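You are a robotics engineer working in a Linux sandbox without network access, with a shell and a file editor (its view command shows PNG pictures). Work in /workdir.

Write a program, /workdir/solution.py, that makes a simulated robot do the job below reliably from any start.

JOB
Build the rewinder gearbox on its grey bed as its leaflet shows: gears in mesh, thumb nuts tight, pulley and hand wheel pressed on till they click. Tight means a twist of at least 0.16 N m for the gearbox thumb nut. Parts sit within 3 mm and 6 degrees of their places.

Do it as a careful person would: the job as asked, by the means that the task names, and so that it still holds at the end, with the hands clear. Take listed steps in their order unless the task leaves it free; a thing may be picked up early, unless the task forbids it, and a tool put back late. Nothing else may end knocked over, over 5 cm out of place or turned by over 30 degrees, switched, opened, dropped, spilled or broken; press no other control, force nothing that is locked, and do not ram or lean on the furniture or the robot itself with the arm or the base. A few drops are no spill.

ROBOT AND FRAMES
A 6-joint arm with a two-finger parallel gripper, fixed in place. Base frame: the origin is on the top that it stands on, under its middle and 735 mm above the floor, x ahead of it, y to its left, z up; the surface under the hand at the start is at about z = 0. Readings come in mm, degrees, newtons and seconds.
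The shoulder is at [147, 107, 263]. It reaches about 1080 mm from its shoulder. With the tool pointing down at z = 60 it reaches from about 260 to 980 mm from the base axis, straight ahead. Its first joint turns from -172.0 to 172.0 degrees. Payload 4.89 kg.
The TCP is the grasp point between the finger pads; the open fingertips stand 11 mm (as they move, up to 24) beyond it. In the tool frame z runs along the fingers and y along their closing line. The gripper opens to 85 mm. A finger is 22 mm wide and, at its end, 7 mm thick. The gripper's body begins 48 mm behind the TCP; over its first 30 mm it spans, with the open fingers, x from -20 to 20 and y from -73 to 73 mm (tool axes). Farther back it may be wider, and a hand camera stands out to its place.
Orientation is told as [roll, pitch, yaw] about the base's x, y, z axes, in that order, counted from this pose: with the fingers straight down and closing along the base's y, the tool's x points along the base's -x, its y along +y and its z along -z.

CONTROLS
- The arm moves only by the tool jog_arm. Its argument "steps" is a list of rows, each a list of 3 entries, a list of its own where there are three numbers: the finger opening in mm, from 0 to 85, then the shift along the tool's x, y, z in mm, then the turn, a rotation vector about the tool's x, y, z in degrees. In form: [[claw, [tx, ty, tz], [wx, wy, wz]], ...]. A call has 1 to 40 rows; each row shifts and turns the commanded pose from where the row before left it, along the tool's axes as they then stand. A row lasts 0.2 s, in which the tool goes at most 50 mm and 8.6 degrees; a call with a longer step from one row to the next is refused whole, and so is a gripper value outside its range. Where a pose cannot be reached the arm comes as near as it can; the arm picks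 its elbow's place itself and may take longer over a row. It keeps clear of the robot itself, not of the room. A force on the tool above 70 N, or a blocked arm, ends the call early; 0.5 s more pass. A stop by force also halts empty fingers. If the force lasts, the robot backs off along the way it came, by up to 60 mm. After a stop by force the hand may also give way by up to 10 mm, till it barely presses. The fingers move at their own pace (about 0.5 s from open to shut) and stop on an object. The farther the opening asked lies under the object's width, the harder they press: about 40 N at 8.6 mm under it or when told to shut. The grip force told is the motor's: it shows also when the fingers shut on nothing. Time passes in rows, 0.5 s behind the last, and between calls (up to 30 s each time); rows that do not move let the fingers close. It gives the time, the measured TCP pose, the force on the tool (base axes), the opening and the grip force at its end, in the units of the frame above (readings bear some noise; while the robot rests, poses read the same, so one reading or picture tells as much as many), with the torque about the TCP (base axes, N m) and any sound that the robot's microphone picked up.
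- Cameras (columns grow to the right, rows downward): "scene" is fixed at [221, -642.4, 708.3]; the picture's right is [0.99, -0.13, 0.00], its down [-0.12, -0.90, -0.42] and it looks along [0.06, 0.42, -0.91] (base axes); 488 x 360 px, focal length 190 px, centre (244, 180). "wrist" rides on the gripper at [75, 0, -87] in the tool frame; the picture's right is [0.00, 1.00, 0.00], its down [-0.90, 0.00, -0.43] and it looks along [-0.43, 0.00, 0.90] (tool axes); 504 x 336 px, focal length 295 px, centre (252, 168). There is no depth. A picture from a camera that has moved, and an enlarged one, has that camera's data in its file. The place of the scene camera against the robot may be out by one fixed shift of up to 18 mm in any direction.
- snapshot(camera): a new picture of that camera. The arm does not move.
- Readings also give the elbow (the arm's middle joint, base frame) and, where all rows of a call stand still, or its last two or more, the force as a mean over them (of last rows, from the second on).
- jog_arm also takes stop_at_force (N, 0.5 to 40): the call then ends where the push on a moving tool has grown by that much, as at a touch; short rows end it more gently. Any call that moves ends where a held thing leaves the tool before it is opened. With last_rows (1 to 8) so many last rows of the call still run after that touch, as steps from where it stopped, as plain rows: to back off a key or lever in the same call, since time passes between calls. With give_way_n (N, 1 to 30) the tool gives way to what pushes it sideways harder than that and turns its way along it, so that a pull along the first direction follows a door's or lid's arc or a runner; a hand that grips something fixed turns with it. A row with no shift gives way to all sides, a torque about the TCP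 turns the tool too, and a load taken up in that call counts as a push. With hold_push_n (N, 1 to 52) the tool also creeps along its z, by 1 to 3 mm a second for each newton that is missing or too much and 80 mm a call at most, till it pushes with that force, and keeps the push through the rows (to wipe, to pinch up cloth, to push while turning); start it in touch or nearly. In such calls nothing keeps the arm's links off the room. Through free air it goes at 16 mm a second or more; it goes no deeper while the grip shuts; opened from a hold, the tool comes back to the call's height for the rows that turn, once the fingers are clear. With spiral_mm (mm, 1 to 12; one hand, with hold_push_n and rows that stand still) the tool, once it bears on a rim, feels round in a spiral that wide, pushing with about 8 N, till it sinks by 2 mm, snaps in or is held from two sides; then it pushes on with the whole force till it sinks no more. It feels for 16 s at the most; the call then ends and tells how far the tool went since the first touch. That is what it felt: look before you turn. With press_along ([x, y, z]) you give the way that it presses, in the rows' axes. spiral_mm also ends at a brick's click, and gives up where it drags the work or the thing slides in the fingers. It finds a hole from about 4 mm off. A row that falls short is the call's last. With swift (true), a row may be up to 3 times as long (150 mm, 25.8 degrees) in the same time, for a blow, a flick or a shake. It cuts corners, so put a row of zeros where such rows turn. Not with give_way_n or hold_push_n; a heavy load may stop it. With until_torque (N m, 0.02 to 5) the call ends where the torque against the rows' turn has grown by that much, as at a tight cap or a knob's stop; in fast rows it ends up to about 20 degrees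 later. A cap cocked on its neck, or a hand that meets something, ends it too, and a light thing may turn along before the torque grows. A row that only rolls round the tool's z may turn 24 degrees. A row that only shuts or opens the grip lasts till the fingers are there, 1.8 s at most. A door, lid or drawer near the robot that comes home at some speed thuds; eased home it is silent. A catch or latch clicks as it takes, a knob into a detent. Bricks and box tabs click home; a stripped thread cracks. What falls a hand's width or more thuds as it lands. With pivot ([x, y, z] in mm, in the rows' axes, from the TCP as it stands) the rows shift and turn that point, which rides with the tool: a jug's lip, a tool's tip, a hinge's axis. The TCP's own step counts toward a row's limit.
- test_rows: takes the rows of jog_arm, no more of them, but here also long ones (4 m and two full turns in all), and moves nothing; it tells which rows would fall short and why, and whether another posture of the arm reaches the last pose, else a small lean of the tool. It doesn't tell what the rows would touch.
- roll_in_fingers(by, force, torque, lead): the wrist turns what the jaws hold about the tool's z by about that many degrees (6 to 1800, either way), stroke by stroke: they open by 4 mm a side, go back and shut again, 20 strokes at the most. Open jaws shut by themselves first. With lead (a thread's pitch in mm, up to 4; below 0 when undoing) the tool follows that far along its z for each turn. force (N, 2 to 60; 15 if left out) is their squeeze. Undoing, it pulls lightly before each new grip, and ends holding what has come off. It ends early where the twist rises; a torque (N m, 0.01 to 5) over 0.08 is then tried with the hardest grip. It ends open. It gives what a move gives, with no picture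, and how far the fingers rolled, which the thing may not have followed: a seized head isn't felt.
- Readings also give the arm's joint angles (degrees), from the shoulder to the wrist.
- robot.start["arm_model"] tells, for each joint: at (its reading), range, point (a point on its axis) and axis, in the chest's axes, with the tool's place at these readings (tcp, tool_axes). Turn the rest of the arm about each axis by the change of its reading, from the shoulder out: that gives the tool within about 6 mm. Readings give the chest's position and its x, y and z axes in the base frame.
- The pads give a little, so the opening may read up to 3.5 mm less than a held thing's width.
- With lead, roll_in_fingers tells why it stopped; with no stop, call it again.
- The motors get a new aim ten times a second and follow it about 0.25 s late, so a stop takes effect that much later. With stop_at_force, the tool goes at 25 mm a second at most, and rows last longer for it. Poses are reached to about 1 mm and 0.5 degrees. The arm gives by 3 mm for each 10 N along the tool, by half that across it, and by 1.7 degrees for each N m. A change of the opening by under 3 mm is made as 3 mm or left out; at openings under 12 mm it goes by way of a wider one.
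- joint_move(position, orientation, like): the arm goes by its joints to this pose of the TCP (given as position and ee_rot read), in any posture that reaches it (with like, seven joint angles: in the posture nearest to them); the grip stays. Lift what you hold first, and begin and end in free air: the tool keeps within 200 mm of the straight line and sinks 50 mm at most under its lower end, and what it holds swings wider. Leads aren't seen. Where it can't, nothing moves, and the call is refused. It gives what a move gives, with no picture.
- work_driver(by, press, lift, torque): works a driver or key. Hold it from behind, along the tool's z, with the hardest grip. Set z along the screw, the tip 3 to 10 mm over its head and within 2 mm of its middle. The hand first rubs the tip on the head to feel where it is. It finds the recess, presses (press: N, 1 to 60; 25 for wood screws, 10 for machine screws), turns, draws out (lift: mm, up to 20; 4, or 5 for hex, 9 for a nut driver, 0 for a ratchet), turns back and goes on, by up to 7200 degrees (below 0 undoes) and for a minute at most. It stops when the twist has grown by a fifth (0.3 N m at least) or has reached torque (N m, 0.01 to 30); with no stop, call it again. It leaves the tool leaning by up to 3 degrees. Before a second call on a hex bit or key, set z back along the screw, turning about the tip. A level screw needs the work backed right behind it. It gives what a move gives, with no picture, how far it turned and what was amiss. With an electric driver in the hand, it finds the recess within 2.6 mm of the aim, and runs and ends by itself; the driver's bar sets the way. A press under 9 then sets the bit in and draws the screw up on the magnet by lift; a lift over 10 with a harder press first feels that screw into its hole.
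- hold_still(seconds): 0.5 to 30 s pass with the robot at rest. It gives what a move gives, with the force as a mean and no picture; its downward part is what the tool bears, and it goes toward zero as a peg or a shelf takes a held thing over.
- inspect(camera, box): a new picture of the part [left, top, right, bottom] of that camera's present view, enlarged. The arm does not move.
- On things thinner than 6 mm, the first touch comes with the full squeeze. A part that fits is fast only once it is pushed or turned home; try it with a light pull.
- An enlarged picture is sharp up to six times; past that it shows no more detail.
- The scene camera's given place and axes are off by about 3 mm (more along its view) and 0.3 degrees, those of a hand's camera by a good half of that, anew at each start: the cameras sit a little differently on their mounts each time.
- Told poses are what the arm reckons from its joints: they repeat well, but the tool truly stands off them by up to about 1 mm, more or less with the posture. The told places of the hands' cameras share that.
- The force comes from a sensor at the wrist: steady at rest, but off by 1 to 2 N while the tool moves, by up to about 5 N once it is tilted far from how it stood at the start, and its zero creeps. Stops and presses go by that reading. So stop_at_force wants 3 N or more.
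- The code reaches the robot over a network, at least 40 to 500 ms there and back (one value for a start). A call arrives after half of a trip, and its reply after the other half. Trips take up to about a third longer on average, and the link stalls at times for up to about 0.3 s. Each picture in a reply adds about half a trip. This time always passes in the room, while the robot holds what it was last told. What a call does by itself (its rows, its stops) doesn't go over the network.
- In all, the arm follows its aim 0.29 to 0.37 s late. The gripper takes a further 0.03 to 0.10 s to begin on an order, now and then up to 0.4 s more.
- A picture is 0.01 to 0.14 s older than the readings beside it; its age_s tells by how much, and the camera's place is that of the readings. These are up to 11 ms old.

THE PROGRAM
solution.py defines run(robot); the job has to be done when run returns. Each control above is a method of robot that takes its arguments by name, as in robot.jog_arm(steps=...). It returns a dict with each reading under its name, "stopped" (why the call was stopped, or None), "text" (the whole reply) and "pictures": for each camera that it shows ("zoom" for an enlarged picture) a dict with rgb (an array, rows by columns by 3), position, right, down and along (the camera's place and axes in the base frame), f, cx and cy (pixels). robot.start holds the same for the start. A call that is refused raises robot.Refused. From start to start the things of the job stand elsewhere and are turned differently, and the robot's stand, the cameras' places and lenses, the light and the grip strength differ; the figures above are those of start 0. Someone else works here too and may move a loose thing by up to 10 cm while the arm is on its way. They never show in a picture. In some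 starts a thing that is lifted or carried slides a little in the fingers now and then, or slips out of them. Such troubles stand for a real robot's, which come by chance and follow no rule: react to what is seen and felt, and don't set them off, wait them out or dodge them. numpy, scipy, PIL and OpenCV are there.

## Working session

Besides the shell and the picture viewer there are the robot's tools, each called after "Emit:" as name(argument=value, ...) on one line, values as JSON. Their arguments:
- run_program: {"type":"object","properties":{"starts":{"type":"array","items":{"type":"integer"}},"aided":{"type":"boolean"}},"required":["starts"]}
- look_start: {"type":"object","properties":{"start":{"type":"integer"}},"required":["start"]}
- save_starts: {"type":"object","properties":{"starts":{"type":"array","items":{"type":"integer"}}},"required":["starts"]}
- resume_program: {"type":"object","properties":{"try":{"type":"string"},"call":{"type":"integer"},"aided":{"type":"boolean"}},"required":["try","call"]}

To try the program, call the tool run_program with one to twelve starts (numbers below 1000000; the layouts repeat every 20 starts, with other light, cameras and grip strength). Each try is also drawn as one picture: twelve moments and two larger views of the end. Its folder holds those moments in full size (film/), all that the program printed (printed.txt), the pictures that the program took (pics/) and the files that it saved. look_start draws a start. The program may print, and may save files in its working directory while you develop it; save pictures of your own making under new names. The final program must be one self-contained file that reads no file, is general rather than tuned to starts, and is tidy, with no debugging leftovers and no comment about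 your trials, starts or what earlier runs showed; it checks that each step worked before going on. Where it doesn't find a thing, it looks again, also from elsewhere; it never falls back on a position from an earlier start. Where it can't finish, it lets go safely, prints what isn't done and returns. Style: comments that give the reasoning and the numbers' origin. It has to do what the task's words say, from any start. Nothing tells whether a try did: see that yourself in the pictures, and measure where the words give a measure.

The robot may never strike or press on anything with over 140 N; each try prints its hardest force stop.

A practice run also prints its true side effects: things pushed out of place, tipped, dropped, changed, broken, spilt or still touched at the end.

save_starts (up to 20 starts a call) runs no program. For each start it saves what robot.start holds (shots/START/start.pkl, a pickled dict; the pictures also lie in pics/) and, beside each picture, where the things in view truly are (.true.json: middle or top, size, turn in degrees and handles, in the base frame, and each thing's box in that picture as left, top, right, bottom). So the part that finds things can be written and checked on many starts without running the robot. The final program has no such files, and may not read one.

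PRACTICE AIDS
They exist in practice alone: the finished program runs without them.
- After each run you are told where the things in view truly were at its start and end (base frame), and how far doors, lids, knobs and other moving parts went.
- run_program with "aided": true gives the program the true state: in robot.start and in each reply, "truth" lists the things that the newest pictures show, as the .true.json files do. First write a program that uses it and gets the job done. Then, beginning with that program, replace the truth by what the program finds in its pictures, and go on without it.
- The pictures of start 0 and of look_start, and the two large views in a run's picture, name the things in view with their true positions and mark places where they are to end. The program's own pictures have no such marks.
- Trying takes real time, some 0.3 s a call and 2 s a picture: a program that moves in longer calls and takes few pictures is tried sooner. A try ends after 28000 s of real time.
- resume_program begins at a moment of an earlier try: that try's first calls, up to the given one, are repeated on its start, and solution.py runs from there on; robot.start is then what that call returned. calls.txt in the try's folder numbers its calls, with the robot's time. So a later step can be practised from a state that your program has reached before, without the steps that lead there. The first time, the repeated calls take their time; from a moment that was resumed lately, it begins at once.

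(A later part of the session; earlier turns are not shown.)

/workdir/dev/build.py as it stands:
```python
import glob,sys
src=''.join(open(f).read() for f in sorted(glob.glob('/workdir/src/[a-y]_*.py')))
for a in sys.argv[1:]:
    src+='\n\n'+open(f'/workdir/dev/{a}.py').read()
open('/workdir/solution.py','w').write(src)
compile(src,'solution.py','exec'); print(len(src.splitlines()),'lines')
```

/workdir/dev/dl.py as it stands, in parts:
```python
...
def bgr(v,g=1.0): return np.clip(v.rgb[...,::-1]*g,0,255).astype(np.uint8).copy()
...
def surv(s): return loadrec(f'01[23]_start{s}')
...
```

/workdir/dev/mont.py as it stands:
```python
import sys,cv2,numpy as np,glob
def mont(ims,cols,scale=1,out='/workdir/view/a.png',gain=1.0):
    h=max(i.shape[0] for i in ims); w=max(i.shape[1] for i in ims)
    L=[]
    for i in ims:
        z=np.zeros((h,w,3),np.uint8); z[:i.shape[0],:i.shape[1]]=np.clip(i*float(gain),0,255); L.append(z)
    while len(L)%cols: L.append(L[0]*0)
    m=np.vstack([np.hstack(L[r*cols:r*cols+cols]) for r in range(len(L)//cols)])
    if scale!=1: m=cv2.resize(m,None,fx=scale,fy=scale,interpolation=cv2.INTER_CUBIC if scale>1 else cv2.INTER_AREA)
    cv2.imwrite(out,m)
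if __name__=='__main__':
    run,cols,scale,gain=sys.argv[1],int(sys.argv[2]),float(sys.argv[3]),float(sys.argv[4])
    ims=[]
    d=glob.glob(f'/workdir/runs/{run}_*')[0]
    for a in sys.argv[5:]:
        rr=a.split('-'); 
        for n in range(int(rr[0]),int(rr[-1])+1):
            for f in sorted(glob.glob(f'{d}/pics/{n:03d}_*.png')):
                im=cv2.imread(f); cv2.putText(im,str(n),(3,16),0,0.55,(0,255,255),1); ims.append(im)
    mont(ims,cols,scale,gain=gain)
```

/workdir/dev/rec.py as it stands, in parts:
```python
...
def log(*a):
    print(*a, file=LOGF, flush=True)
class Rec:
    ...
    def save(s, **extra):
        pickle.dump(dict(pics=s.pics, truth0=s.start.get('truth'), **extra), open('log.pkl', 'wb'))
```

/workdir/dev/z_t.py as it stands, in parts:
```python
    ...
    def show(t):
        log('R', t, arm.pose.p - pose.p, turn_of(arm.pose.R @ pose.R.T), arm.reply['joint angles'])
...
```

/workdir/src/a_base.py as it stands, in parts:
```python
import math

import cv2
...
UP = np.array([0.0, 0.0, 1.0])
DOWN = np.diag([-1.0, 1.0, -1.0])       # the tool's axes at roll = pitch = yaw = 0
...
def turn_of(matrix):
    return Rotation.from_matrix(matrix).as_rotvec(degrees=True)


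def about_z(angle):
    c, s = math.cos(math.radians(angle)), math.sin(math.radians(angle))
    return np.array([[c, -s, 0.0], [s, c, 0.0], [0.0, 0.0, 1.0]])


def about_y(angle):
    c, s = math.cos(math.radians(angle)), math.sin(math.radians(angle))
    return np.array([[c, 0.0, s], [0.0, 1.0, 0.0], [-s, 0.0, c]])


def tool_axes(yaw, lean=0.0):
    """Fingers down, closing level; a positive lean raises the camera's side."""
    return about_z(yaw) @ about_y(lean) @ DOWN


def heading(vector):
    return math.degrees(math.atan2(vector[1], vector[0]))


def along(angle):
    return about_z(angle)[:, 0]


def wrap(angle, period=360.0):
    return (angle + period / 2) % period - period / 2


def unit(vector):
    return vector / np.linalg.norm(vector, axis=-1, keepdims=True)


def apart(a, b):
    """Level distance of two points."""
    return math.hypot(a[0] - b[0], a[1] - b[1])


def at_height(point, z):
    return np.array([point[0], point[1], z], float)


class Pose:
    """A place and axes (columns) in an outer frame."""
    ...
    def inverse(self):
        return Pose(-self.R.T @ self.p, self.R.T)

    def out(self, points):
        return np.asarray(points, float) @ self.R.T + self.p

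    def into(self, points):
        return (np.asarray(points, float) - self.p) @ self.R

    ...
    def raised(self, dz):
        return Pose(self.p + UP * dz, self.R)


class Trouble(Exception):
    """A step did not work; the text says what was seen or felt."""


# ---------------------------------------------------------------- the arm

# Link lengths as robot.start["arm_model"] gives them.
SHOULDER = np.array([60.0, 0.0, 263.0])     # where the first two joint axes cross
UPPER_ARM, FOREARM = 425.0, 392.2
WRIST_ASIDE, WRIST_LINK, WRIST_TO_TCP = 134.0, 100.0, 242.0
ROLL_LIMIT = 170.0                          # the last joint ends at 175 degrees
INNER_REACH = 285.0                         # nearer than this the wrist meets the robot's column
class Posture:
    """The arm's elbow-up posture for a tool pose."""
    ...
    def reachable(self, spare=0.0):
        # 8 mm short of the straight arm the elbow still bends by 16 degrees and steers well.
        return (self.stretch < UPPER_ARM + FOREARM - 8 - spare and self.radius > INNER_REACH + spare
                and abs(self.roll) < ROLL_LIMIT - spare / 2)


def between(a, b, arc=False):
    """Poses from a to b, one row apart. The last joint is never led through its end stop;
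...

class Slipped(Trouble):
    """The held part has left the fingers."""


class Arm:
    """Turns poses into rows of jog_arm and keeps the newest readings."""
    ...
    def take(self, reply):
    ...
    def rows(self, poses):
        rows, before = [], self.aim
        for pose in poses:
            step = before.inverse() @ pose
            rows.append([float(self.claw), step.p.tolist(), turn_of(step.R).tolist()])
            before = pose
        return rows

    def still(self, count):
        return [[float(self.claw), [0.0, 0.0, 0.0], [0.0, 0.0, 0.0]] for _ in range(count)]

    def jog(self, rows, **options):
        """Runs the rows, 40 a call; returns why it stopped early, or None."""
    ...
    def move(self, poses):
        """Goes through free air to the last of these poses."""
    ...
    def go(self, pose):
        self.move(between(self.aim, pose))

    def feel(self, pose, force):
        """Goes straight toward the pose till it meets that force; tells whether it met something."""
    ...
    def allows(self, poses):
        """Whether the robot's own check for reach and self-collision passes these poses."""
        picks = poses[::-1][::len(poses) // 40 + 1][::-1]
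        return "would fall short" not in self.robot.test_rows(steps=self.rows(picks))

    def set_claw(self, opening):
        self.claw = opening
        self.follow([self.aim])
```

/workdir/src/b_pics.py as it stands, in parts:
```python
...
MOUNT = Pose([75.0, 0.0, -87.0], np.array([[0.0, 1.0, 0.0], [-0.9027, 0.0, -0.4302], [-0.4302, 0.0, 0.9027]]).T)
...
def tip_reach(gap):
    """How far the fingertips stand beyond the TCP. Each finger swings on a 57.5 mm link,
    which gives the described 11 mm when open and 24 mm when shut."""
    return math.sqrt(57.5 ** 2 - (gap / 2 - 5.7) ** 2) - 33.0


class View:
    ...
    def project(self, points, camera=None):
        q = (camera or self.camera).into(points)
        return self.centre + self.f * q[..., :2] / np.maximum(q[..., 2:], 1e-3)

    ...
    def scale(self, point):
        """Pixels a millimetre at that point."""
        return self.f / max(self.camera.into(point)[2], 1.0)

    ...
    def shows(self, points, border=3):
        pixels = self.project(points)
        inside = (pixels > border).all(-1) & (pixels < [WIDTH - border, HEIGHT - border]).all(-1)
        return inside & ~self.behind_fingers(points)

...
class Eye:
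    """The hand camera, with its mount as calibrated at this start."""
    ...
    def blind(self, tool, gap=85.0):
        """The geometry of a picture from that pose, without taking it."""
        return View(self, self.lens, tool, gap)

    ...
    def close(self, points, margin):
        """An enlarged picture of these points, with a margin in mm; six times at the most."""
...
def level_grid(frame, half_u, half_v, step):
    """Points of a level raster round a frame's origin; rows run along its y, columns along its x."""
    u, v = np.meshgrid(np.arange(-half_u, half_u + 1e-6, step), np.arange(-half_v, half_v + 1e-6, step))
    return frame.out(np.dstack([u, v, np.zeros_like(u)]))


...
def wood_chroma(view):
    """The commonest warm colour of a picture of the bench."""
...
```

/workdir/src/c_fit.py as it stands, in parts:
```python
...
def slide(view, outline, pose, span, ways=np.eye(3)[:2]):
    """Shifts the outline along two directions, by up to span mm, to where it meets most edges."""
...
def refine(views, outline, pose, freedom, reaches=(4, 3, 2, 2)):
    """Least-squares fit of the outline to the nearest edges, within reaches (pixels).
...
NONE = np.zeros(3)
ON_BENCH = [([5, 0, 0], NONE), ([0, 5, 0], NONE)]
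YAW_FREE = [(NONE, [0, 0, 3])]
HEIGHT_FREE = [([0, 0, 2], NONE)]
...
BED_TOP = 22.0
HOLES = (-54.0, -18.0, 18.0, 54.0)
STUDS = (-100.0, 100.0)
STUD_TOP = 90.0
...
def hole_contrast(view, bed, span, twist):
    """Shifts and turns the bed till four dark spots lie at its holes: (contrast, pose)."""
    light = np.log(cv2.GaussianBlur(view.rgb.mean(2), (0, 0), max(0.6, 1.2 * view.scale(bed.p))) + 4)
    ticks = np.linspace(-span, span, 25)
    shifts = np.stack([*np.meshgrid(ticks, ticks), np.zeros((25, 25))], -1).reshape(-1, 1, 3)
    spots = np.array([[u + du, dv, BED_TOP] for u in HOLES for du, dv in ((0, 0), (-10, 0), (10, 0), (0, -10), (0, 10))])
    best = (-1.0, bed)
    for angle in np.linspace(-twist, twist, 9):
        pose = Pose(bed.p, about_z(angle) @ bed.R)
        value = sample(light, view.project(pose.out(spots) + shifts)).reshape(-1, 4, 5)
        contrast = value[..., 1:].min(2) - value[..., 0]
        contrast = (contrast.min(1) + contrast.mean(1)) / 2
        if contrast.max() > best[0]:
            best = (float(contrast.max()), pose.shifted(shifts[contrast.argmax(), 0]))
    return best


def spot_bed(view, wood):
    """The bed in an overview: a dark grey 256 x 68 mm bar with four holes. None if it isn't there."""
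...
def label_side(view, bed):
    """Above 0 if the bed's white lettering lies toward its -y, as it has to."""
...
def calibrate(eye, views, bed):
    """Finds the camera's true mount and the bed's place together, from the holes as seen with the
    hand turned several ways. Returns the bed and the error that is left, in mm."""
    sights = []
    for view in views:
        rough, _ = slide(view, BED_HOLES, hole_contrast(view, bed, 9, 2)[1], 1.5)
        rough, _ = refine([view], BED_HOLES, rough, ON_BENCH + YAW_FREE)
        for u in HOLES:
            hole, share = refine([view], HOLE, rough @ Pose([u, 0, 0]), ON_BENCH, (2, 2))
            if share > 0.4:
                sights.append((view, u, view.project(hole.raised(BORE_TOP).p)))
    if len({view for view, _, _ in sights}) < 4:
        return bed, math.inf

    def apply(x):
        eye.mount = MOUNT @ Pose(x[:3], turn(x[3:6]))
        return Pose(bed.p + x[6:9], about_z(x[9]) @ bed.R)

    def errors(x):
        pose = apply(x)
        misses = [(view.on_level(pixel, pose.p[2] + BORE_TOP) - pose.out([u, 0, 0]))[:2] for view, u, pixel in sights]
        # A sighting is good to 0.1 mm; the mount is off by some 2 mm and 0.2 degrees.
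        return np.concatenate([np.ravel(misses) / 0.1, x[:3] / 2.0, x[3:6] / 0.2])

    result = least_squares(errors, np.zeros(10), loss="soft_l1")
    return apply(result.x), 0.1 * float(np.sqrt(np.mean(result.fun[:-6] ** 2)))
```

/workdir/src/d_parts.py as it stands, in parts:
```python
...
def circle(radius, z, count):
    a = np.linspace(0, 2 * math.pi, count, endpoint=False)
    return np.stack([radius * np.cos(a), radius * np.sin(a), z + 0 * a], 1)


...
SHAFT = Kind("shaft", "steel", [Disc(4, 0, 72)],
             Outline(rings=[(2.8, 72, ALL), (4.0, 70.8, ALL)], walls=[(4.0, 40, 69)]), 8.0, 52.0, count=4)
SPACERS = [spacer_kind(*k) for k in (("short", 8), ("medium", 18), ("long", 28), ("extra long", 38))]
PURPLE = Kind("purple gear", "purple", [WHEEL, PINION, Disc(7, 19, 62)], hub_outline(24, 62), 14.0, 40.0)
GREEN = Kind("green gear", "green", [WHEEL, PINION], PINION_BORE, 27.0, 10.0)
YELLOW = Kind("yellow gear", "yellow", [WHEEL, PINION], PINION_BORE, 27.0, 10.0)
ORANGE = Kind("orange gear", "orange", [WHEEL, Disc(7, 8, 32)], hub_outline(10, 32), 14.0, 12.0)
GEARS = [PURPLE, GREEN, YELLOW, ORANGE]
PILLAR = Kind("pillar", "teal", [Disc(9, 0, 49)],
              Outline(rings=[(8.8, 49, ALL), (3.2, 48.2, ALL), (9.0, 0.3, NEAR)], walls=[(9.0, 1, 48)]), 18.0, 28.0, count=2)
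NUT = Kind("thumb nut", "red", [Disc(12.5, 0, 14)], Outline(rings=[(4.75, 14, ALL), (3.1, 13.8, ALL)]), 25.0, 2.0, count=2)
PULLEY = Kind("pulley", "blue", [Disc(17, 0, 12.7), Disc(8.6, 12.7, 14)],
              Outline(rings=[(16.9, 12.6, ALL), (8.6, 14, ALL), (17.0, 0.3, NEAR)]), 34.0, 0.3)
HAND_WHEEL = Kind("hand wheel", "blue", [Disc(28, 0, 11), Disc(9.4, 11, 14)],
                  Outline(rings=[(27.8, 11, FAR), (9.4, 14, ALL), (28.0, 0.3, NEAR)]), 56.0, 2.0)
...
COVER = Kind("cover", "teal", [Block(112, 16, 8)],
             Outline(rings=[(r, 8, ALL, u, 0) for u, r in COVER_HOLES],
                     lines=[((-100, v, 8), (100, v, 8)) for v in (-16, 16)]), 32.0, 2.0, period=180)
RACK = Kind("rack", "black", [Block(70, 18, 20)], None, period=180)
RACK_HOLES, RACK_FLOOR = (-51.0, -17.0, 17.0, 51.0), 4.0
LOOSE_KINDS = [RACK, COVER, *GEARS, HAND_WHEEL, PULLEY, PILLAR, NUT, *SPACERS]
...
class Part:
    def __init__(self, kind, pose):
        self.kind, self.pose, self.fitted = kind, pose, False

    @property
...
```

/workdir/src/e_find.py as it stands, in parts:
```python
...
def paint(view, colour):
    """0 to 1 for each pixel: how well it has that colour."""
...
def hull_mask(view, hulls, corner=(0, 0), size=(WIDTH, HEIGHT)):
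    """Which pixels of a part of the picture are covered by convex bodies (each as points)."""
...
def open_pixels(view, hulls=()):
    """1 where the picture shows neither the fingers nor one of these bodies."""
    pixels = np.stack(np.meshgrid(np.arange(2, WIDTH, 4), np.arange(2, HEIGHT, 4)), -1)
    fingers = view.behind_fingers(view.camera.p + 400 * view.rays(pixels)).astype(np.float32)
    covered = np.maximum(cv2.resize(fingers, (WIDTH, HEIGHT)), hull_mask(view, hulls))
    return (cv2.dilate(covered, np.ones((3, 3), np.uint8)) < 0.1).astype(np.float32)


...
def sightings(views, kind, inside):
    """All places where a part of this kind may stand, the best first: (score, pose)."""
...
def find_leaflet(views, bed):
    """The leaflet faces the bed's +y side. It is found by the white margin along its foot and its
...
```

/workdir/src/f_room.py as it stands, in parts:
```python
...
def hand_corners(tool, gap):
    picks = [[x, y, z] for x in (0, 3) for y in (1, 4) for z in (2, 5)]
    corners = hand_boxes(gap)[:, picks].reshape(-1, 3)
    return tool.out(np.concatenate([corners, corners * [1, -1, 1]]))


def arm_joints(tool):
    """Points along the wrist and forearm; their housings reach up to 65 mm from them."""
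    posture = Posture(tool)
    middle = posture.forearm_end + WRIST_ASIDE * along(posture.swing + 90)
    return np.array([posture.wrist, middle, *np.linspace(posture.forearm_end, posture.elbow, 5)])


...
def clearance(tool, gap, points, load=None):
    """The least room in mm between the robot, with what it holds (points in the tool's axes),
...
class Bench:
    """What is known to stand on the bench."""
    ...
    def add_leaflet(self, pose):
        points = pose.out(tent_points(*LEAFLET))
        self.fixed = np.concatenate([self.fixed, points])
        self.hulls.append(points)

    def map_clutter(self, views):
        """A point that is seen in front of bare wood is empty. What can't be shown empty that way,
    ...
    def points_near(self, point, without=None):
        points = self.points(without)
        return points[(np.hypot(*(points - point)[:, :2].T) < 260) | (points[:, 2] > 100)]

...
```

View /workdir/view/a.png

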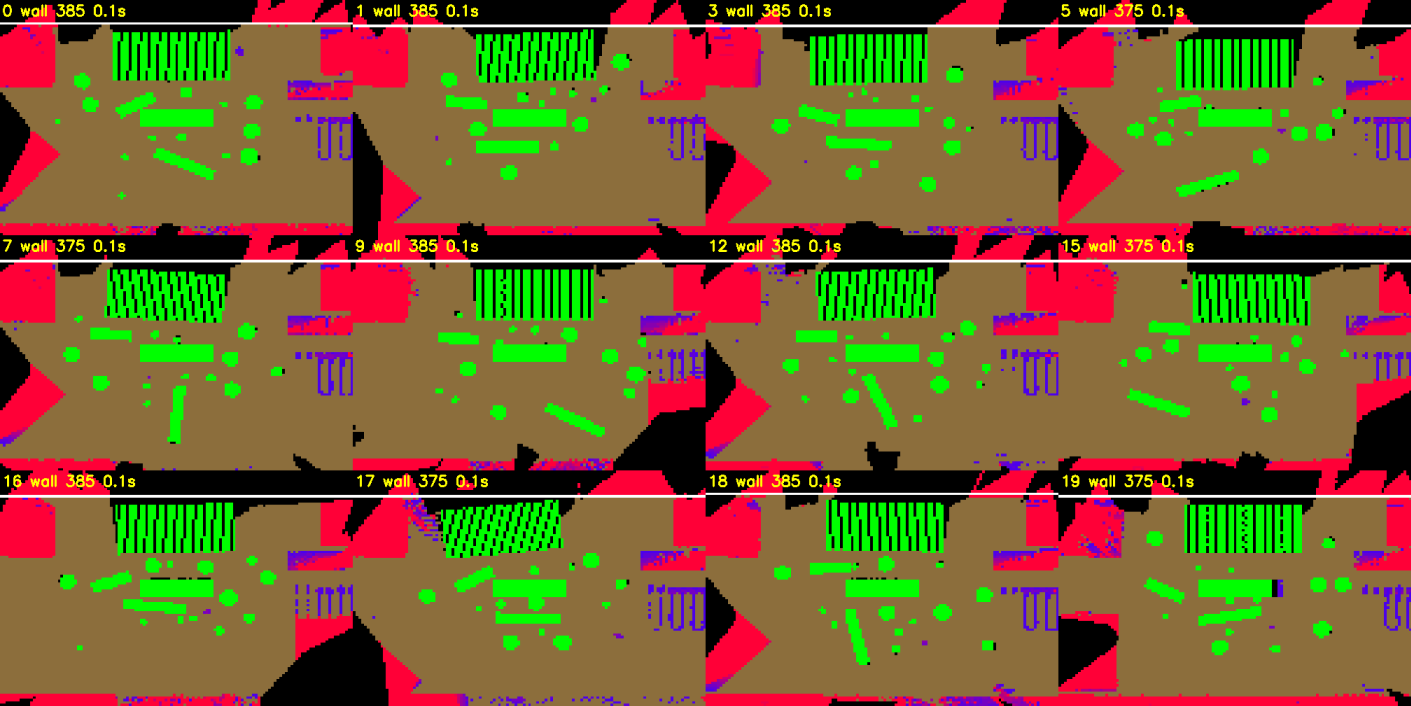

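```bash
cd /workdir && cat > /tmp/t4.py <<'E'
import sys; sys.path.insert(0,'/workdir/dev')
from dl import *
d=surv(19); bed=d['bed']; print(bed.p,heading(bed.R[:,0])); ims=[]
for v in d['views'][:4]+[v for v in d['views'] if v.tag=='survey' and v.shows(bed.p[None])[0]][:2]:
    im=bgr(v,1.2)
    for q in v.project(Pose(at_height(bed.p,0),bed.R).out(np.concatenate([k.corners for k in BED_SOLIDS[:2]]+[[[u,0,21] for u in HOLES]]))): cv2.circle(im,tuple(int(k) for k in q),2,(0,0,255),-1)
    ims.append(im)
mont(ims,3,0.8)
E
python /tmp/t4.py; grep -v "^  #" runs/013_start19/dev.txt | head
```

```text
[549.21 204.75   0.89] 0.02548259976038904
bed [554.   202.17   0.  ] 1.5000000000000007 [ 0.21 -0.33]
contrast 0.7684504985809326 [548.   205.17   0.  ] 0.5000000000000008
```

View /workdir/view/a.png

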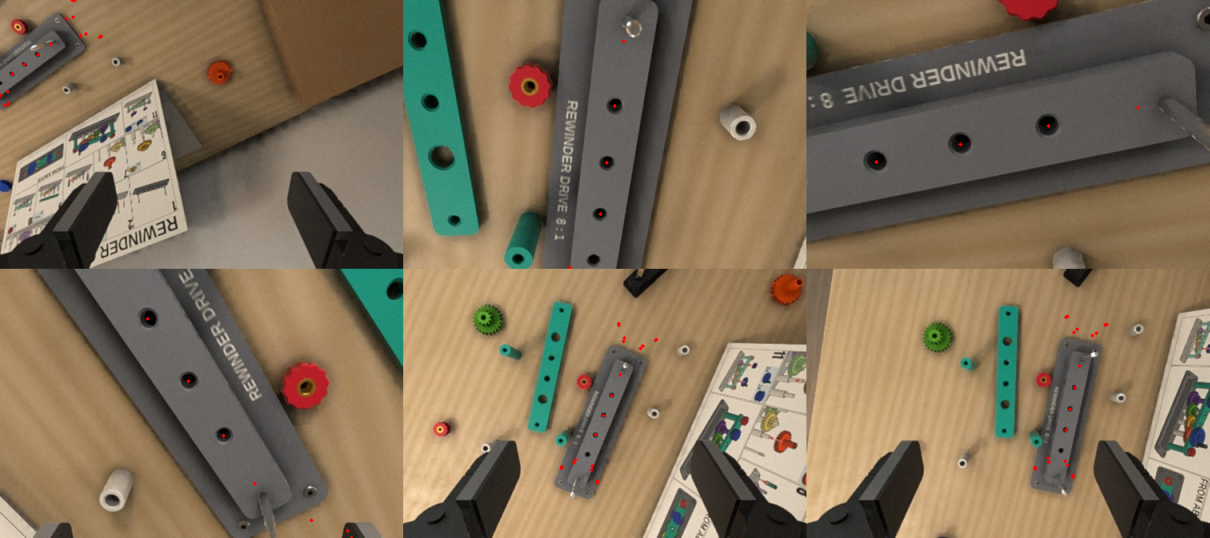

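```bash
cd /workdir && python - <<'E'
s=open('src/c_fit.py').read()
s=s.replace("    if len({view for view, _, _ in sights}) < 4:","    if min(sum(u == hole for _, u, _ in sights) for hole in HOLES) < 3:")
s=s.replace("        contrast = (contrast.min(1) + contrast.mean(1)) / 2\n","        contrast = 0.8 * contrast.min(1) + 0.2 * contrast.mean(1)\n")
open('src/c_fit.py','w').write(s)
s=open('src/d_parts.py').read()
s=s.replace('''    def __init__(self, kind, pose):
        self.kind, self.pose, self.fitted = kind, pose, False
''','''    """A part on the bench; score tells how well it matched, from 0 to 1 for one seen from close by."""

    def __init__(self, kind, pose, score=0.0):
        self.kind, self.pose, self.score, self.fitted = kind, pose, score, False
''')
open('src/d_parts.py','w').write(s)
E
cat > src/g_move.py <<'E'


# ---------------------------------------------------------------- getting about and looking round

class Scout:
    """Moves the hand safely over the bench, and keeps the record of what stands on it."""

    def __init__(self, robot):
        self.robot = robot
        self.arm = Arm(robot)
        self.eye = Eye(self.arm)
        self.bench = None
        self.part, self.held = None, None       # the part in the fingers, and its pose in the tool's axes
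        self.misses = []                        # (colour, place) where a close look showed no such part

    @property
    def load(self):
        return None if self.part is None else self.held.out(self.part.kind.corners)

    def above(self, tool):
        """That pose, raised till hand and load pass 12 mm over the studs and all parts."""
        points = hand_corners(tool, self.arm.claw)
        if self.part is not None:
            points = np.concatenate([points, tool.out(self.load)])
        top = max([STUD_TOP] + [part.points[:, 2].max() for part in self.bench.parts if part is not self.part])
        return tool.raised(max(0.0, top + 12 - points[:, 2].min()))

    def routes(self, start, end):
        """Ways from start to end, the plain ones first: each end may first draw back from the leaflet,
        or toward the bed, before the hand turns."""
        bed = self.bench.bed
        detours = [[NONE, -80 * bed.R[:, 1], 0.4 * at_height(bed.out([0, -60, 0]) - pose.p, 0), -170 * bed.R[:, 1]]
                   for pose in (start, end)]
        for top in (0, 220, 320):
            for i, j in sorted(itertools.product(range(4), repeat=2), key=sum):
                a, b = start.shifted(detours[0][i]), end.shifted(detours[1][j])
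                a, b = (pose.raised(max(0.0, top - pose.p[2])) for pose in (a, b))
                for arc in (False, True):
                    yield between(start, a) + between(a, b, arc) + between(b, end)

    def travel(self, goal):
        """Straight up, over everything or round it, and straight down to the goal."""
        arm = self.arm
        start, end = self.above(arm.aim), self.above(goal)
        points = self.bench.points(self.part)
        points = points[points[:, 2] > 70]

        def room(pose):
            return self.bench.room(pose, arm.claw, points, self.load)

        wanted = min(11.0, room(start), room(end)) - 1
        for route in itertools.islice((r for r in self.routes(start, end) if all(room(p) > wanted for p in r)), 8):
            poses = between(arm.aim, start) + [start] + route + [end] + between(end, goal)
            if arm.allows(poses):
                return arm.move(poses)
        raise Trouble("there is no clear way for the arm")

    # ---- the bed

    def spot_bed_from_above(self):
        """Looks outward from high up and near the robot's column, where the hand meets nothing."""
        arm = self.arm
        arm.go(Pose(at_height(arm.aim.p, max(400.0, arm.aim.p[2])), arm.aim.R))
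        first = heading(arm.pose.p - SHOULDER)
        for offset in (0, -25, 25, -50, 50, -80, 80):
            azimuth = first + offset
            for radius, lean in ((340, -8), (400, 0)):
                poses = between(arm.aim, Pose(at_height(SHOULDER + radius * along(azimuth), 400), tool_axes(azimuth, lean)), True)
                if abs(azimuth) < 100 and arm.allows(poses):
                    arm.move(poses)
                    view = self.eye.wide()
                    self.eye.wood = wood_chroma(view)
                    bed = None if self.eye.wood is None else spot_bed(view, self.eye.wood)
                    if bed is not None:
                        yield bed
                        arm.go(Pose(at_height(arm.aim.p, 400), arm.aim.R))
                    break

    def measure_bed(self, bed):
        """Pictures of the four holes with the hand turned all round and once leaning give the bed's
        place and the camera's true mount. None if they don't agree."""
        arm, eye, views = self.arm, self.eye, []
        swing = Posture(Pose(bed.p, DOWN)).swing
        for roll, z, lean in ((0, 210, 0), (-70, 130, 0), (-140, 130, 0), (-70, 150, 22),
                              (0, 130, 0), (70, 130, 0), (140, 130, 0), (70, 190, 0)):
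            R = tool_axes(swing - roll, lean)
            sight = R @ about_y(-17) @ UP       # the middle of the picture's part over the fingers
            camera = R @ MOUNT.p
            pose = Pose(at_height(bed.p, BED_TOP) + sight * (z + camera[2] - BED_TOP) / sight[2] - camera, R)
            if not views:
                arm.move(between(arm.aim, Pose(at_height(pose.p, 400), R), True))
            if not arm.allows(between(arm.aim, pose)):
                continue
            arm.go(pose)
            if not views:       # a bed that was cut off in the overview may be out by a hole or two
                wide = eye.wide()
                contrast, bed = max((hole_contrast(wide, bed @ Pose([u, 0, 0]), 14, 5) for u in range(-72, 73, 18)), key=lambda k: k[0])
                if contrast < 0.2:
                    return None
            views.append(eye.close(bed.out([[u, 0, BED_TOP] for u in HOLES]), 32))
        for _ in range(2):
            bed, error = calibrate(eye, views, bed)
        if error > 0.5:
            eye.mount = MOUNT
            return None
        return bed if np.median([label_side(view, bed) for view in views]) > 0 else bed @ Pose(NONE, about_z(180))

    # ---- the loose parts

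    def stations(self, cells):
        """Poses for overviews, 45 mm higher than the leaflet, and which of the cells each one shows
        within 39 degrees of the vertical."""
        bench, options = self.bench, []
        for radius, lean in ((300, 22), (420, 22), (540, 22), (650, 22), (720, 12), (800, 0), (860, -8)):
            for azimuth in np.arange(-100, 101, 3000 / radius):
                pose = Pose(at_height(SHOULDER + radius * along(azimuth), 310), tool_axes(azimuth, lean))
                behind = bench.bed.into([pose.p, *arm_joints(pose)[:3]])[:, 1].max()
                if Posture(pose).reachable(10) and behind < (bench.wall or 340) - 100:
                    view = self.eye.blind(pose)
                    options.append((pose, view.shows(cells, 15) & (unit(view.camera.p - cells)[:, 2] > 0.78)))
        return options

    def overviews(self, cells):
        """Pictures in which each of these cells shows twice, as far as the arm can manage it."""
        self.arm.claw = 85.0
        options, wanted, views = self.stations(cells), np.full(len(cells), 2), []
        while options:
            gains = np.array([(wanted[shown] ** 2).sum() for _, shown in options])
            if gains.max() < 6:
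                break
            pose, shown = options.pop(int(np.argmax(gains / [600 + apart(k[0].p, self.arm.pose.p) for k in options])))
            try:
                if self.bench.wall is None:
                    poses = between(self.arm.aim, pose, True)
                    if not self.arm.allows(poses):
                        continue
                    self.arm.move(poses)
                else:
                    self.travel(pose)
            except NoWay:
                continue
            views.append(self.eye.wide())
            wanted[shown] = np.maximum(wanted[shown] - 1, 0)
            options = [k for k in options if apart(k[0].p, pose.p) > 90]
        return views

    def hide_known(self, view):
        """Leaves the fingers, the leaflet and the gearbox out of all searches in this picture."""
        built = [part.pose.out(solid.corners) for part in self.bench.parts if part.fitted for solid in part.kind.solids]
        view.open = open_pixels(view, self.bench.hulls + built)
        return view

    def take_stock(self, views, inside):
        """Replaces the record of the loose parts in a region by what these pictures show."""
        bench = self.bench
        views = [self.hide_known(view) for view in views]
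        bench.parts = [part for part in bench.parts if part.fitted or not inside(part.pose.p)]
        found = [Part(kind, pose.raised(bench.bed.p[2]), score) for kind in LOOSE_KINDS
                 for score, pose in sightings(views, kind, inside) if score > 0.42 and inside(pose.p)]
        for part in sorted(found, key=lambda k: -k.score):
            if not any(part.overlaps(other) for other in bench.parts if not other.fitted):
                bench.parts.append(part)
                if part.kind is RACK:
                    bench.parts = [k for k in bench.parts if k.fitted or k.kind is not SHAFT or not k.overlaps(part)]
                    bench.parts += [Part(SHAFT, part.pose @ Pose([x, 0, RACK_FLOOR]), part.score) for x in RACK_HOLES]

    def survey(self):
        """Looks over all of the bench that the arm can reach."""
        bench, bed = self.bench, self.bench.bed
        cells = level_grid(bed @ Pose([0, -50, 0]), 560, 320, 40).reshape(-1, 3)
        reach, q = np.hypot(*(cells - SHOULDER)[:, :2].T), bed.into(cells)
        views = self.overviews(cells[(reach > 170) & (reach < 1020) & ((np.abs(q[:, 0]) > 200) | (q[:, 1] < 150))])
        if bench.wall is None:
            score, leaflet = find_leaflet([self.hide_known(view) for view in views], bed)
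            if score < 0.3:
                raise Trouble("the leaflet was not found")
            bench.add_leaflet(leaflet)
        self.take_stock(views, lambda p: apart(p, SHOULDER) < 1060 and (np.abs(bed.into(p)[:2]) < [620, 440]).all())
        bench.map_clutter(views)

    def look_round(self, place, radius=170.0):
        cells = level_grid(Pose(at_height(place, 0)), radius, radius, 30).reshape(-1, 3)
        cells = cells[np.hypot(*(cells - place)[:, :2].T) < radius]
        self.take_stock(self.overviews(cells), lambda p: apart(p, place) < radius)

    def find_everything(self):
        for rough in self.spot_bed_from_above():
            bed = self.measure_bed(rough)
            if bed is not None:
                self.bench = Bench(bed)
                self.arm.go(Pose(at_height(self.arm.aim.p, 310), self.arm.aim.R))
                return self.survey()
        raise Trouble("the bed was not found")
E
cat > src/h_grip.py <<'E'


# ---------------------------------------------------------------- picking up and setting down

SPARE = 12.0        # the fingers open this much wider than a part to get round it
SQUEEZE = 10.0      # and ask for this much less to hold it, which gives their full 40 N


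def grasp_pose(part, R):
    """The tool's pose to grip a standing part. Leaning, the fingertips' lower corner keeps their height."""
    kind = part.kind
    return Pose(part.pose.p + UP * (kind.tips + 11 * abs(R[2, 0]) * (kind.tips < 15)) - R[:, 2] * tip_reach(kind.width), R)


def hover_pose(part, grasp):
    """Over the grasp, with the fingertips 25 mm higher than the part, or than any spacer that it may be."""
    return grasp.raised((SPACERS[-1].height - 8 if part.kind in SPACERS else part.kind.height) - part.kind.tips + 25)


class Hand(Scout):
    """Picks parts up and lets them go."""

    def viewpoint(self, part, grasp, points):
        """A pose with the grasp's axes from which the camera looks down on the part as steeply as may be."""
        back = at_height(grasp.R[:, 0], 0)
        for z, shift in ((200, 40), (200, 0), (160, 20), (160, -30), (130, 0), (130, -40)):
            pose = self.above(Pose(at_height(grasp.p, z) - shift * back, grasp.R))
            if self.bench.room(pose, 85, points) > 6 and self.eye.blind(pose).shows(part.points, 8).mean() > 0.9:
                return pose
        return None

    def plan_grasp(self, part):
        """The grasp with most room round it, upright if that can be done, and the pose to look from first."""
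        bench, kind = self.bench, part.kind
        points = bench.points_near(part.pose.p, part)
        clutter = bench.clutter[np.hypot(*(bench.clutter - part.pose.p)[:, :2].T) < 160]
        yaws = heading(part.pose.R[:, 0]) + np.arange(0, 360, kind.period or 10)
        options = []
        for enough, leans in ((2.0, (0,)), (2.0, (10, -10, 20, -20)), (-3.0, (30, -30, 40))):
            for yaw, lean in itertools.product(yaws, leans):
                grasp = grasp_pose(part, tool_axes(yaw, lean))
                way = [grasp.raised(dz) for dz in (0, 15, 35, 60, 90)]
                if Posture(grasp).reachable(4):
                    room = min(bench.room(pose, kind.width + SPARE, points) for pose in way)
                    soft = min(clearance(pose, kind.width + SPARE, clutter) for pose in way[:3])
                    merit = min(room, 10) + 0.2 * np.clip(soft, -20, 10) - 0.25 * abs(lean) - abs(Posture(grasp).roll) / 100
                    options.append((merit, room, grasp))
            options.sort(key=lambda k: -k[0])
            for _, _, grasp in [k for k in options if k[1] > enough][:12]:
                look = self.viewpoint(part, grasp, points)
                if look is not None and self.can_stand([look, grasp]):
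                    return grasp, look
        raise NoWay(f"the fingers can't get round the {kind.name}")

    def can_stand(self, poses):
        """Whether the robot's own check passes these poses, whatever it says of the way there."""
        way = between(self.arm.aim, poses[0], True)[::4] + poses
        text = self.robot.test_rows(steps=self.arm.rows(way))["text"]
        log(text) if "short" in text else None
        return "would fall short" not in text

    def strange_near(self, view, place):
        """Whether something with a part's colour lies within 60 mm of the place that is not on record."""
        known = hull_mask(view, [k.pose.out(solid.corners) for k in self.bench.parts for solid in k.kind.solids])
        known = cv2.dilate(known, np.ones((2 * math.ceil(9 * view.scale(place)) + 1,) * 2, np.uint8))
        painted = np.max([paint(view, colour) for colour in PAINTS], 0) * self.hide_known(view).open > 0.7
        strange = cv2.erode((painted & (known == 0)).astype(np.uint8), np.ones((3, 3), np.uint8))
        return (strange * hull_mask(view, [circle(60, 0, 20) + at_height(place, 0)])).sum() > 50 * view.scale(place) ** 2

    def measure(self, part, grasp):
        """Fits the part in a picture from the viewpoint and in one from just over it, which also
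        tells the spacers apart. Tells whether it was there in both."""
        kind = part.kind
        kinds = SPACERS if kind in SPACERS else [kind]
        freedom = ON_BENCH + (YAW_FREE if kind.period else [])
        far = self.eye.close(part.pose.out(kinds[-1].points), 10)
        fits = {}
        for k in kinds:
            turns = (-3, -1.5, 0, 1.5, 3) if kind.period else (0,)
            pose, score = max((slide(far, k.outline, part.pose @ Pose(NONE, about_z(a)), 9) for a in turns), key=lambda f: f[1])
            log('  far', k.name, pose.p, round(score, 2))
            if score > 0.3:
                fits[k] = refine([far], k.outline, pose, freedom)[0]
        if not fits:
            return False
        part.pose = fits.get(kind, next(iter(fits.values())))
        self.arm.claw = kind.width + SPARE
        self.arm.go(hover_pose(part, grasp_pose(part, grasp.R)))
        near = self.eye.close(part.pose.out(kinds[-1].points[kinds[-1].points[:, 2] > kind.height - 45]), 8)
        best = 0.3
        for k, pose in fits.items():
            shifted, score = slide(near, k.outline, pose, 3, np.array([UP, grasp.R[:, 1]]))
            pose, share = refine([far, near], k.outline, pose.raised(shifted.p[2] - pose.p[2]), freedom + HEIGHT_FREE)
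            log('  near', k.name, pose.p, round(score, 2), round(share, 2))
            if score > best:
                best, part.kind, part.pose, part.score = score, k, pose, 1.0
        return best > 0.3

    def grip(self, part, grasp):
        """Goes down round the part, shuts the fingers and lifts it. Tells whether they got it."""
        arm, kind = self.arm, part.kind
        yaw = wrap(heading(part.pose.R[:, 0]) - heading(grasp.R[:, 0]), 180) if kind.period else 0.0
        grasp = grasp_pose(part, about_z(yaw) @ grasp.R)
        arm.go(grasp.raised(kind.height - kind.tips + 8))
        if kind.tips < 1:       # the bench is felt, as the pictures give its height only to a millimetre
            arm.feel(grasp.raised(-3), 5)
            arm.go(arm.aim.raised(tip_reach(kind.width) - tip_reach(kind.width + SPARE) + kind.tips))
        else:
            arm.feel(grasp, 7)
        if arm.pose.p[2] < grasp.p[2] + 3.5:
            arm.set_claw(max(0.0, kind.width - SQUEEZE))
            if abs(arm.gap - kind.width) < 3.0:
                held = arm.pose.inverse() @ part.pose
                self.part, self.held = part, Pose(held.p * [1, 0, 1], held.R)       # the pads centre it
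                return True
            arm.set_claw(kind.width + SPARE)
        arm.go(self.above(arm.aim))
        return False

    def check_hold(self):
        """Parts may slide in the fingers, so the hold is measured again from a picture."""
        arm, kind = self.arm, self.part.kind
        if arm.gap < kind.width - 4.5:
            raise Slipped("it is no longer in the fingers")
        pose, (x, y, z) = arm.pose @ self.held, arm.pose.R.T
        view = self.eye.close(pose.out(kind.points[np.abs(kind.points[:, 0]) < 60]), 7)
        found, score = slide(view, kind.outline, pose, 6, np.array([x, y]))
        found, share = refine([view], kind.outline, found, [(3 * x, NONE), (0.5 * y, NONE), (3 * z, NONE), (NONE, 2 * y)], (5, 4, 3, 2, 2))
        change = (arm.pose.inverse() @ found)
        log('  hold', change.p - self.held.p, turn_of(change.R @ self.held.R.T), round(score, 2), round(share, 2))
        if score > 0.3:
            self.held = arm.pose.inverse() @ found

    def carry_pose(self, foot, yaw):
        """The tool's pose that has the held part upright with its foot there, and the camera at that yaw."""
        up = self.held.R[:, 2]
        R = tool_axes(yaw, math.degrees(math.atan2(up[0], -up[2])))
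        return Pose(foot - R @ self.held.p, R)

    def let_go(self):
        part, arm = self.part, self.arm
        part.pose = arm.pose @ self.held
        self.part = None
        arm.set_claw(part.kind.width + SPARE)
        return part

    def set_down(self):
        """Stands the held part on the nearest free spot where the hand can take it upright."""
        bench, arm, kind = self.bench, self.arm, self.part.kind
        spots = bench.cells[bench.bare]
        taken = np.concatenate([bench.points(self.part), bench.cells[~bench.bare]])
        spots = spots[cKDTree(taken[:, :2]).query(spots[:, :2])[0] > kind.radius + 32]
        yaw = heading(-arm.pose.R[:, 0])
        for spot in sorted(spots, key=lambda p: apart(p, self.part.pose.p)):
            upright = Pose(at_height(spot, 30), tool_axes(heading(spot - SHOULDER)))
            if not all(Posture(upright.raised(dz)).reachable(25) for dz in (0, 120)):
                continue
            points = bench.points_near(spot, self.part)
            for change in (0, 30, -30, 60, -60, 90, -90):
                goal = self.carry_pose(at_height(spot, bench.bed.p[2]), yaw + change)
                if min(bench.room(pose, kind.width + SPARE, points) for pose in (upright, goal, goal.raised(50), self.above(goal))) > 8:
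                    self.travel(goal.raised(12))
                    self.check_hold()
                    arm.feel(self.carry_pose(at_height(spot, -5), yaw + change), 5)
                    part = self.let_go()
                    part.pose = Pose(at_height(part.pose.p, bench.bed.p[2]), about_z(heading(part.pose.R[:, 0])))
                    return
        raise NoWay(f"there is no free spot to stand the {kind.name} on")

    def candidates(self, kind):
        """The parts on record that may be of this kind, the likeliest first."""
        def doubts(part):
            return sum(colour == part.kind.colour and apart(place, part.pose.p) < 12 for colour, place in self.misses)

        parts = [k for k in self.bench.parts if not k.fitted and doubts(k) < 2
                 and (k.kind is kind or kind in SPACERS and k.kind in SPACERS and k.score < 1)]
        return sorted(parts, key=lambda k: 0.3 * doubts(k) + 0.015 * abs(k.kind.height - kind.height) - k.score)

    def pick(self, kind):
        """Finds a loose part of that kind and takes it, upright unless it is a shaft."""
        surveys, checked = 0, False
        for _ in range(14):
            if not self.candidates(kind):
                if surveys == 2:
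                    break
                surveys += 1
                self.misses.clear()
                self.survey()
                continue
            part = self.candidates(kind)[0]
            place = part.pose.p
            grasp, look = self.plan_grasp(part)
            log('PICK', kind.name, place, 'lean', round(math.degrees(math.asin(grasp.R[2, 0]))), 'yaw', round(heading(-grasp.R[:, 0])))
            self.robot.tag = kind.name + ' look'
            self.arm.claw = 85.0
            self.travel(look)
            if not checked and self.strange_near(self.eye.wide(), place):
                log('STRANGE')
                checked = True
                self.look_round(place)
            elif not self.measure(part, grasp):
                log('MISSING')
                self.misses.append((kind.colour, place))
                self.look_round(place)
            elif part.kind is not kind:
                continue
            elif not self.grip(part, grasp):
                log('NO GRIP')
                self.look_round(place)
            elif kind is not SHAFT and abs(grasp.R[2, 0]) > 0.05:
                self.set_down()
            else:
                return
        raise Trouble(f"no {kind.name} could be found and picked up")
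E
cat > src/i_job.py <<'E'


# ---------------------------------------------------------------- the job

SHAFT_FOOT, SHAFT_TOP = 6.0, 78.0
COVER_FOOT = BED_TOP + PILLAR.height
NUT_FOOT = COVER_FOOT + COVER.height
HUB_TOP, WHEEL_FOOT = 92.0, 81.0
NUT_TWIST = 0.24


class Step:
    """A part and where it goes: along the bed, the height of what it has to get over, and of its seat."""

    def __init__(self, kind, u, entry, seat):
        self.kind, self.u, self.entry, self.seat = kind, u, entry, seat


# The leaflet's order. Each gear stands on its spacer.
STEPS = ([Step(SHAFT, u, BED_TOP, SHAFT_FOOT) for u in HOLES]
         + [Step(spacer, u, SHAFT_TOP, BED_TOP) for u, spacer in zip(HOLES, SPACERS)]
         + [Step(gear, u, SHAFT_TOP, BED_TOP + spacer.height) for u, gear, spacer in zip(HOLES, GEARS, SPACERS)]
         + [Step(PILLAR, u, STUD_TOP, BED_TOP) for u in STUDS]
         + [Step(COVER, 0.0, HUB_TOP, COVER_FOOT)]
         + [Step(NUT, u, STUD_TOP, NUT_FOOT) for u in STUDS]
         + [Step(PULLEY, HOLES[0], HUB_TOP, WHEEL_FOOT), Step(HAND_WHEEL, HOLES[3], HUB_TOP, WHEEL_FOOT)])


class Job(Hand):

    def foot_height(self):
        return self.bench.bed.into((self.arm.pose @ self.held).p)[2]

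    def over(self, step, z, yaw, offset=NONE):
        return self.carry_pose(self.bench.bed.out(np.array([step.u, 0, z]) + offset), yaw)

    def plan_yaw(self, step):
        """The hand's yaw with most room at the part's seat, also for twisting it a little."""
        bench, gap = self.bench, step.kind.width + SPARE
        points, options = bench.points_near(bench.bed.p, self.part), []
        for yaw in heading(bench.bed.R[:, 0]) + np.arange(0, 360, step.kind.period or 15):
            poses = [self.over(step, step.seat + dz, yaw + twist) for dz, twist in ((0, -6), (0, 6), (30, 0), (70, 0))]
            room = min(bench.room(pose, gap, points) for pose in poses)
            options.append((min(room, 10) - abs(Posture(poses[-1]).roll) / 200, yaw, room))
        log('PUT', step.kind.name, step.u, max(options))
        return max(options)[1]

    def lower(self, step, yaw, depth):
        """Threads the held part on till its foot is down at that depth. Tells whether it got there."""
        arm = self.arm
        twist = 0.0
        for attempt in range(7):
            arm.feel(self.over(step, depth - 4, yaw + twist), min(7 + 3 * attempt, 16))
            foot = self.foot_height()
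            log('  foot', self.bench.bed.into((arm.pose @ self.held).p) - [step.u, 0, depth], 'F', self.bench.bed.R.T @ arm.force)
            if foot < depth + 2.0:
                return True
            if foot > step.entry - 2.5:
                if attempt > 1:
                    return False
                arm.jog(arm.still(3), hold_push_n=8, spiral_mm=4, press_along=(arm.pose.R.T @ -UP).tolist())
            elif step.kind in GEARS:
                # It stands on its neighbour's teeth, which are 15 degrees apart.
                twist = (5, -5, 9, -9, 2.5, -2.5, 7)[attempt]
                arm.go(self.over(step, foot + 2.5, yaw + twist))
        return False

    def tighten(self):
        arm = self.arm
        for _ in range(6):
            reply = arm.take(self.robot.roll_in_fingers(by=1800, force=15, torque=NUT_TWIST, lead=1.0))
            arm.claw = arm.gap
            log('  ROLL', reply['stopped'], self.foot_height())
            if reply["stopped"]:
                break
        self.let_go()

    def press(self, step, part):
        arm, bench = self.arm, self.bench
        arm.go(self.above(arm.aim))
        arm.set_claw(0.0)
        top = bench.bed.out([step.u, 0, step.seat + 14 + tip_reach(0)])
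        arm.go(Pose(at_height(top, arm.aim.p[2]), arm.aim.R))
        for force in (12, 24, 34, 40):
            if "snap" in " ".join(arm.heard):
                break
            arm.feel(Pose(top - 16 * UP, arm.aim.R), force)
            log('  PRESS', force, arm.pose.p[2] - top[2], arm.heard)

    def seen_in_place(self, step):
        arm, kind = self.arm, step.kind
        pose = self.bench.bed @ Pose([step.u, 0, step.seat])
        arm.go(self.above(arm.aim))
        self.robot.tag = kind.name + ' check'
        view = self.eye.close(pose.out(kind.points), 8)
        found, score = slide(view, kind.outline, pose, 3)
        log('  seen', self.bench.bed.R.T @ (found.p - pose.p), round(score, 2), truth_of(self, kind, pose))
        return score > 0.3

    def fit(self, step):
        arm, kind = self.arm, step.kind
        self.pick(kind)
        yaw = self.plan_yaw(step)
        self.travel(self.over(step, step.entry + 6, yaw))
        self.robot.tag = kind.name + ' over'
        arm.heard.clear()
        for _ in range(3):
            self.check_hold()
            arm.go(self.over(step, step.entry + 4, yaw))
            if self.lower(step, yaw, step.seat + (7 if kind is NUT else 1.5 if kind in (PULLEY, HAND_WHEEL) else 0)):
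                break
            arm.go(Pose(at_height(arm.aim.p, self.over(step, step.entry + 6, yaw).p[2]), arm.aim.R))
        else:
            raise Trouble(f"the {kind.name} does not go on")
        part = self.part
        if kind is NUT:
            self.tighten()
        else:
            self.let_go()
        part.pose, part.fitted = self.bench.bed @ Pose([step.u, 0, step.seat]), True
        if kind in (PULLEY, HAND_WHEEL):
            self.press(step, part)
        self.seen_in_place(step)

    def build(self):
        self.find_everything()
        log('BED', self.bench.bed.p, heading(self.bench.bed.R[:, 0]), [(k.kind.name[:5], round(k.score, 2)) for k in self.bench.parts])
        for step in STEPS:
            for _ in range(4):
                try:
                    self.fit(step)
                    break
                except Slipped:
                    part, self.part = self.part, None
                    log('SLIP', step.kind.name, self.arm.pose.p, 'from', part.pose.p)
                    self.bench.parts.remove(part)
                    self.robot.tag = 'slip'
                    place = self.arm.pose.p
                    self.arm.claw = 85.0
                    self.look_round(place)
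                    log('  AFTER', truth_of(self, step.kind, None))
            else:
                raise Trouble("slips")
E
cat > dev/z_run.py <<'E'
NAMES = {'steel shaft': SHAFT, 'short gear spacer': SPACERS[0], 'medium gear spacer': SPACERS[1], 'long gear spacer': SPACERS[2], 'extra long gear spacer': SPACERS[3],
         'purple gear wheel': PURPLE, 'green gear wheel': GREEN, 'yellow gear wheel': YELLOW, 'orange gear wheel': ORANGE, 'cover pillar': PILLAR, 'gearbox cover': COVER,
         'gearbox thumb nut': NUT, 'belt pulley': PULLEY, 'hand wheel': HAND_WHEEL}
def truth_of(job, kind, pose):
    bed = job.bench.bed
    if pose is None:
        return sorted({(tuple(t['centre']), t['tilt']) for T in job.robot.seen[-4:] for t in T or [] if NAMES.get(t['name']) is kind})
    return [((bed.R.T @ (t['centre'] - pose.p)).round().tolist(), t['tilt']) for t in job.robot.seen[-1] or [] if NAMES.get(t['name']) is kind and apart(t['centre'], pose.p) < 15]
def run(robot):
    robot = Rec(robot); job = Job(robot)
    try:
        job.build(); print('done')
    except Exception as e:
        print(repr(e)); log(traceback.format_exc())
    robot.save(mount=(job.eye.mount.p, job.eye.mount.R), wood=job.eye.wood, **(dict(bed=(job.bench.bed.p, job.bench.bed.R)) if job.bench else {}))
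E
python - <<'E'
s=open('/workdir/src/a_base.py').read()
s=s.replace("import math\n","import itertools\nimport math\n",1)
s=s.replace('''class Slipped(Trouble):
    """The held part has left the fingers."""


''','')
s=s.replace('''    """A step did not work; the text says what was seen or felt."""
''','''    """A step did not work; the text says what was seen or felt."""


class NoWay(Trouble):
    """No clear way was found; the arm has not moved."""


class Slipped(Trouble):
    """The held part has left the fingers."""
''')
s=s.replace('self.robot.test_rows(steps=self.rows(picks))','self.robot.test_rows(steps=self.rows(picks))')
open('/workdir/src/a_base.py','w').write(s)
s=open('/workdir/src/g_move.py').read()
s=s.replace('raise Trouble("there is no clear way','raise NoWay("there is no clear way')
open('/workdir/src/g_move.py','w').write(s)
s=open('/workdir/src/d_parts.py').read()
s+='''
    def overlaps(self, other):
        """Whether the middle of either lies within the other, as seen from above."""
        return any(np.hypot(*(a.points - b.points.mean(0))[:, :2].T).min() < 7 for a, b in ((self, other), (other, self)))
'''
open('/workdir/src/d_parts.py','w').write(s)
E
grep -rn "test_rows" runs/012_start5/dev.txt runs/012_start5/calls.txt | head -3; grep -rhn "fall short" runs/*/printed.txt | head -3 | cut -c1-400; python dev/build.py rec z_run
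```

```text
runs/012_start5/calls.txt:21:21 34.2 s test_rows
runs/012_start5/calls.txt:24:24 38.5 s test_rows
runs/012_start5/calls.txt:27:27 41.9 s test_rows
2:{'stopped': None, 'text': "would fall short: row 15, 16, 17, 18, 19, 20, 21, 22, 23, 24, 25, 26, 27, 28, 29, 30, 31, 32, 33, 34, 35, 36, 37 (row 15: the arm would meet the robot's body; short by 5.0 mm and 0.0 degrees; no clear posture reaches the last pose from here)", 'would fall short': "row 15, 16, 17, 18, 19, 20, 21, 22, 23, 24, 25, 26, 27, 28, 29, 30, 31, 32, 33, 34, 35, 36, 37 (row 15: th
3:-20 10 0 0 in: would fall short: row 15, 16, 17, 18, 19, 20, 21, 22, 23, 24, 25, 26, 27, 28, 29, 30, 31, 32, 33, 34, 35, 36, 37 (row 15: the arm would meet the robot's body; short by 5.0 mm and 0.0 degrees; no clear posture reaches the last pose
4:-20 10 -90 0 in: would fall short: row 15, 16, 17, 18, 19, 20, 21, 22, 23, 24, 25, 26, 27, 28, 29, 30, 31, 32, 33, 34, 35, 36, 37 (row 15: the arm would meet the robot's body; short by 5.0 mm and 0.0 degrees; no clear posture reaches the last pose
1570 lines
```

```bash
cd /workdir && python - <<'E'
s=open('/workdir/src/h_grip.py').read()
a=s.index('        text = self.robot.test_rows'); b=s.index('    def strange_near')
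s=s[:a]+'''        short = self.robot.test_rows(steps=self.arm.rows(way)).get("would fall short", "")
        return all(int(row) <= len(way) - len(poses) for row in re.findall(r"\\d+", short.split("(")[0]))

'''+s[b:]
open('/workdir/src/h_grip.py','w').write(s)
s=open('/workdir/src/a_base.py').read()
s=s.replace("import math\n","import math\nimport re\n",1)
open('/workdir/src/a_base.py','w').write(s)
E
cat > dev/lg.py <<'E'
import sys,glob,re
pat=sys.argv[2] if len(sys.argv)>2 else '.'
for f in sorted(glob.glob(f'/workdir/runs/{sys.argv[1]}*/dev.txt'),key=lambda f:int(re.search(r'start(\d+)',f)[1])):
    print('==',f.split('/')[-2])
    for l in open(f):
        if not l.startswith('  #') and re.search(pat,l): print(re.sub(r' +',' ',l.rstrip().replace('np.float64',''))[:200])
E
python dev/build.py rec z_run
```

```text
1570 lines
```

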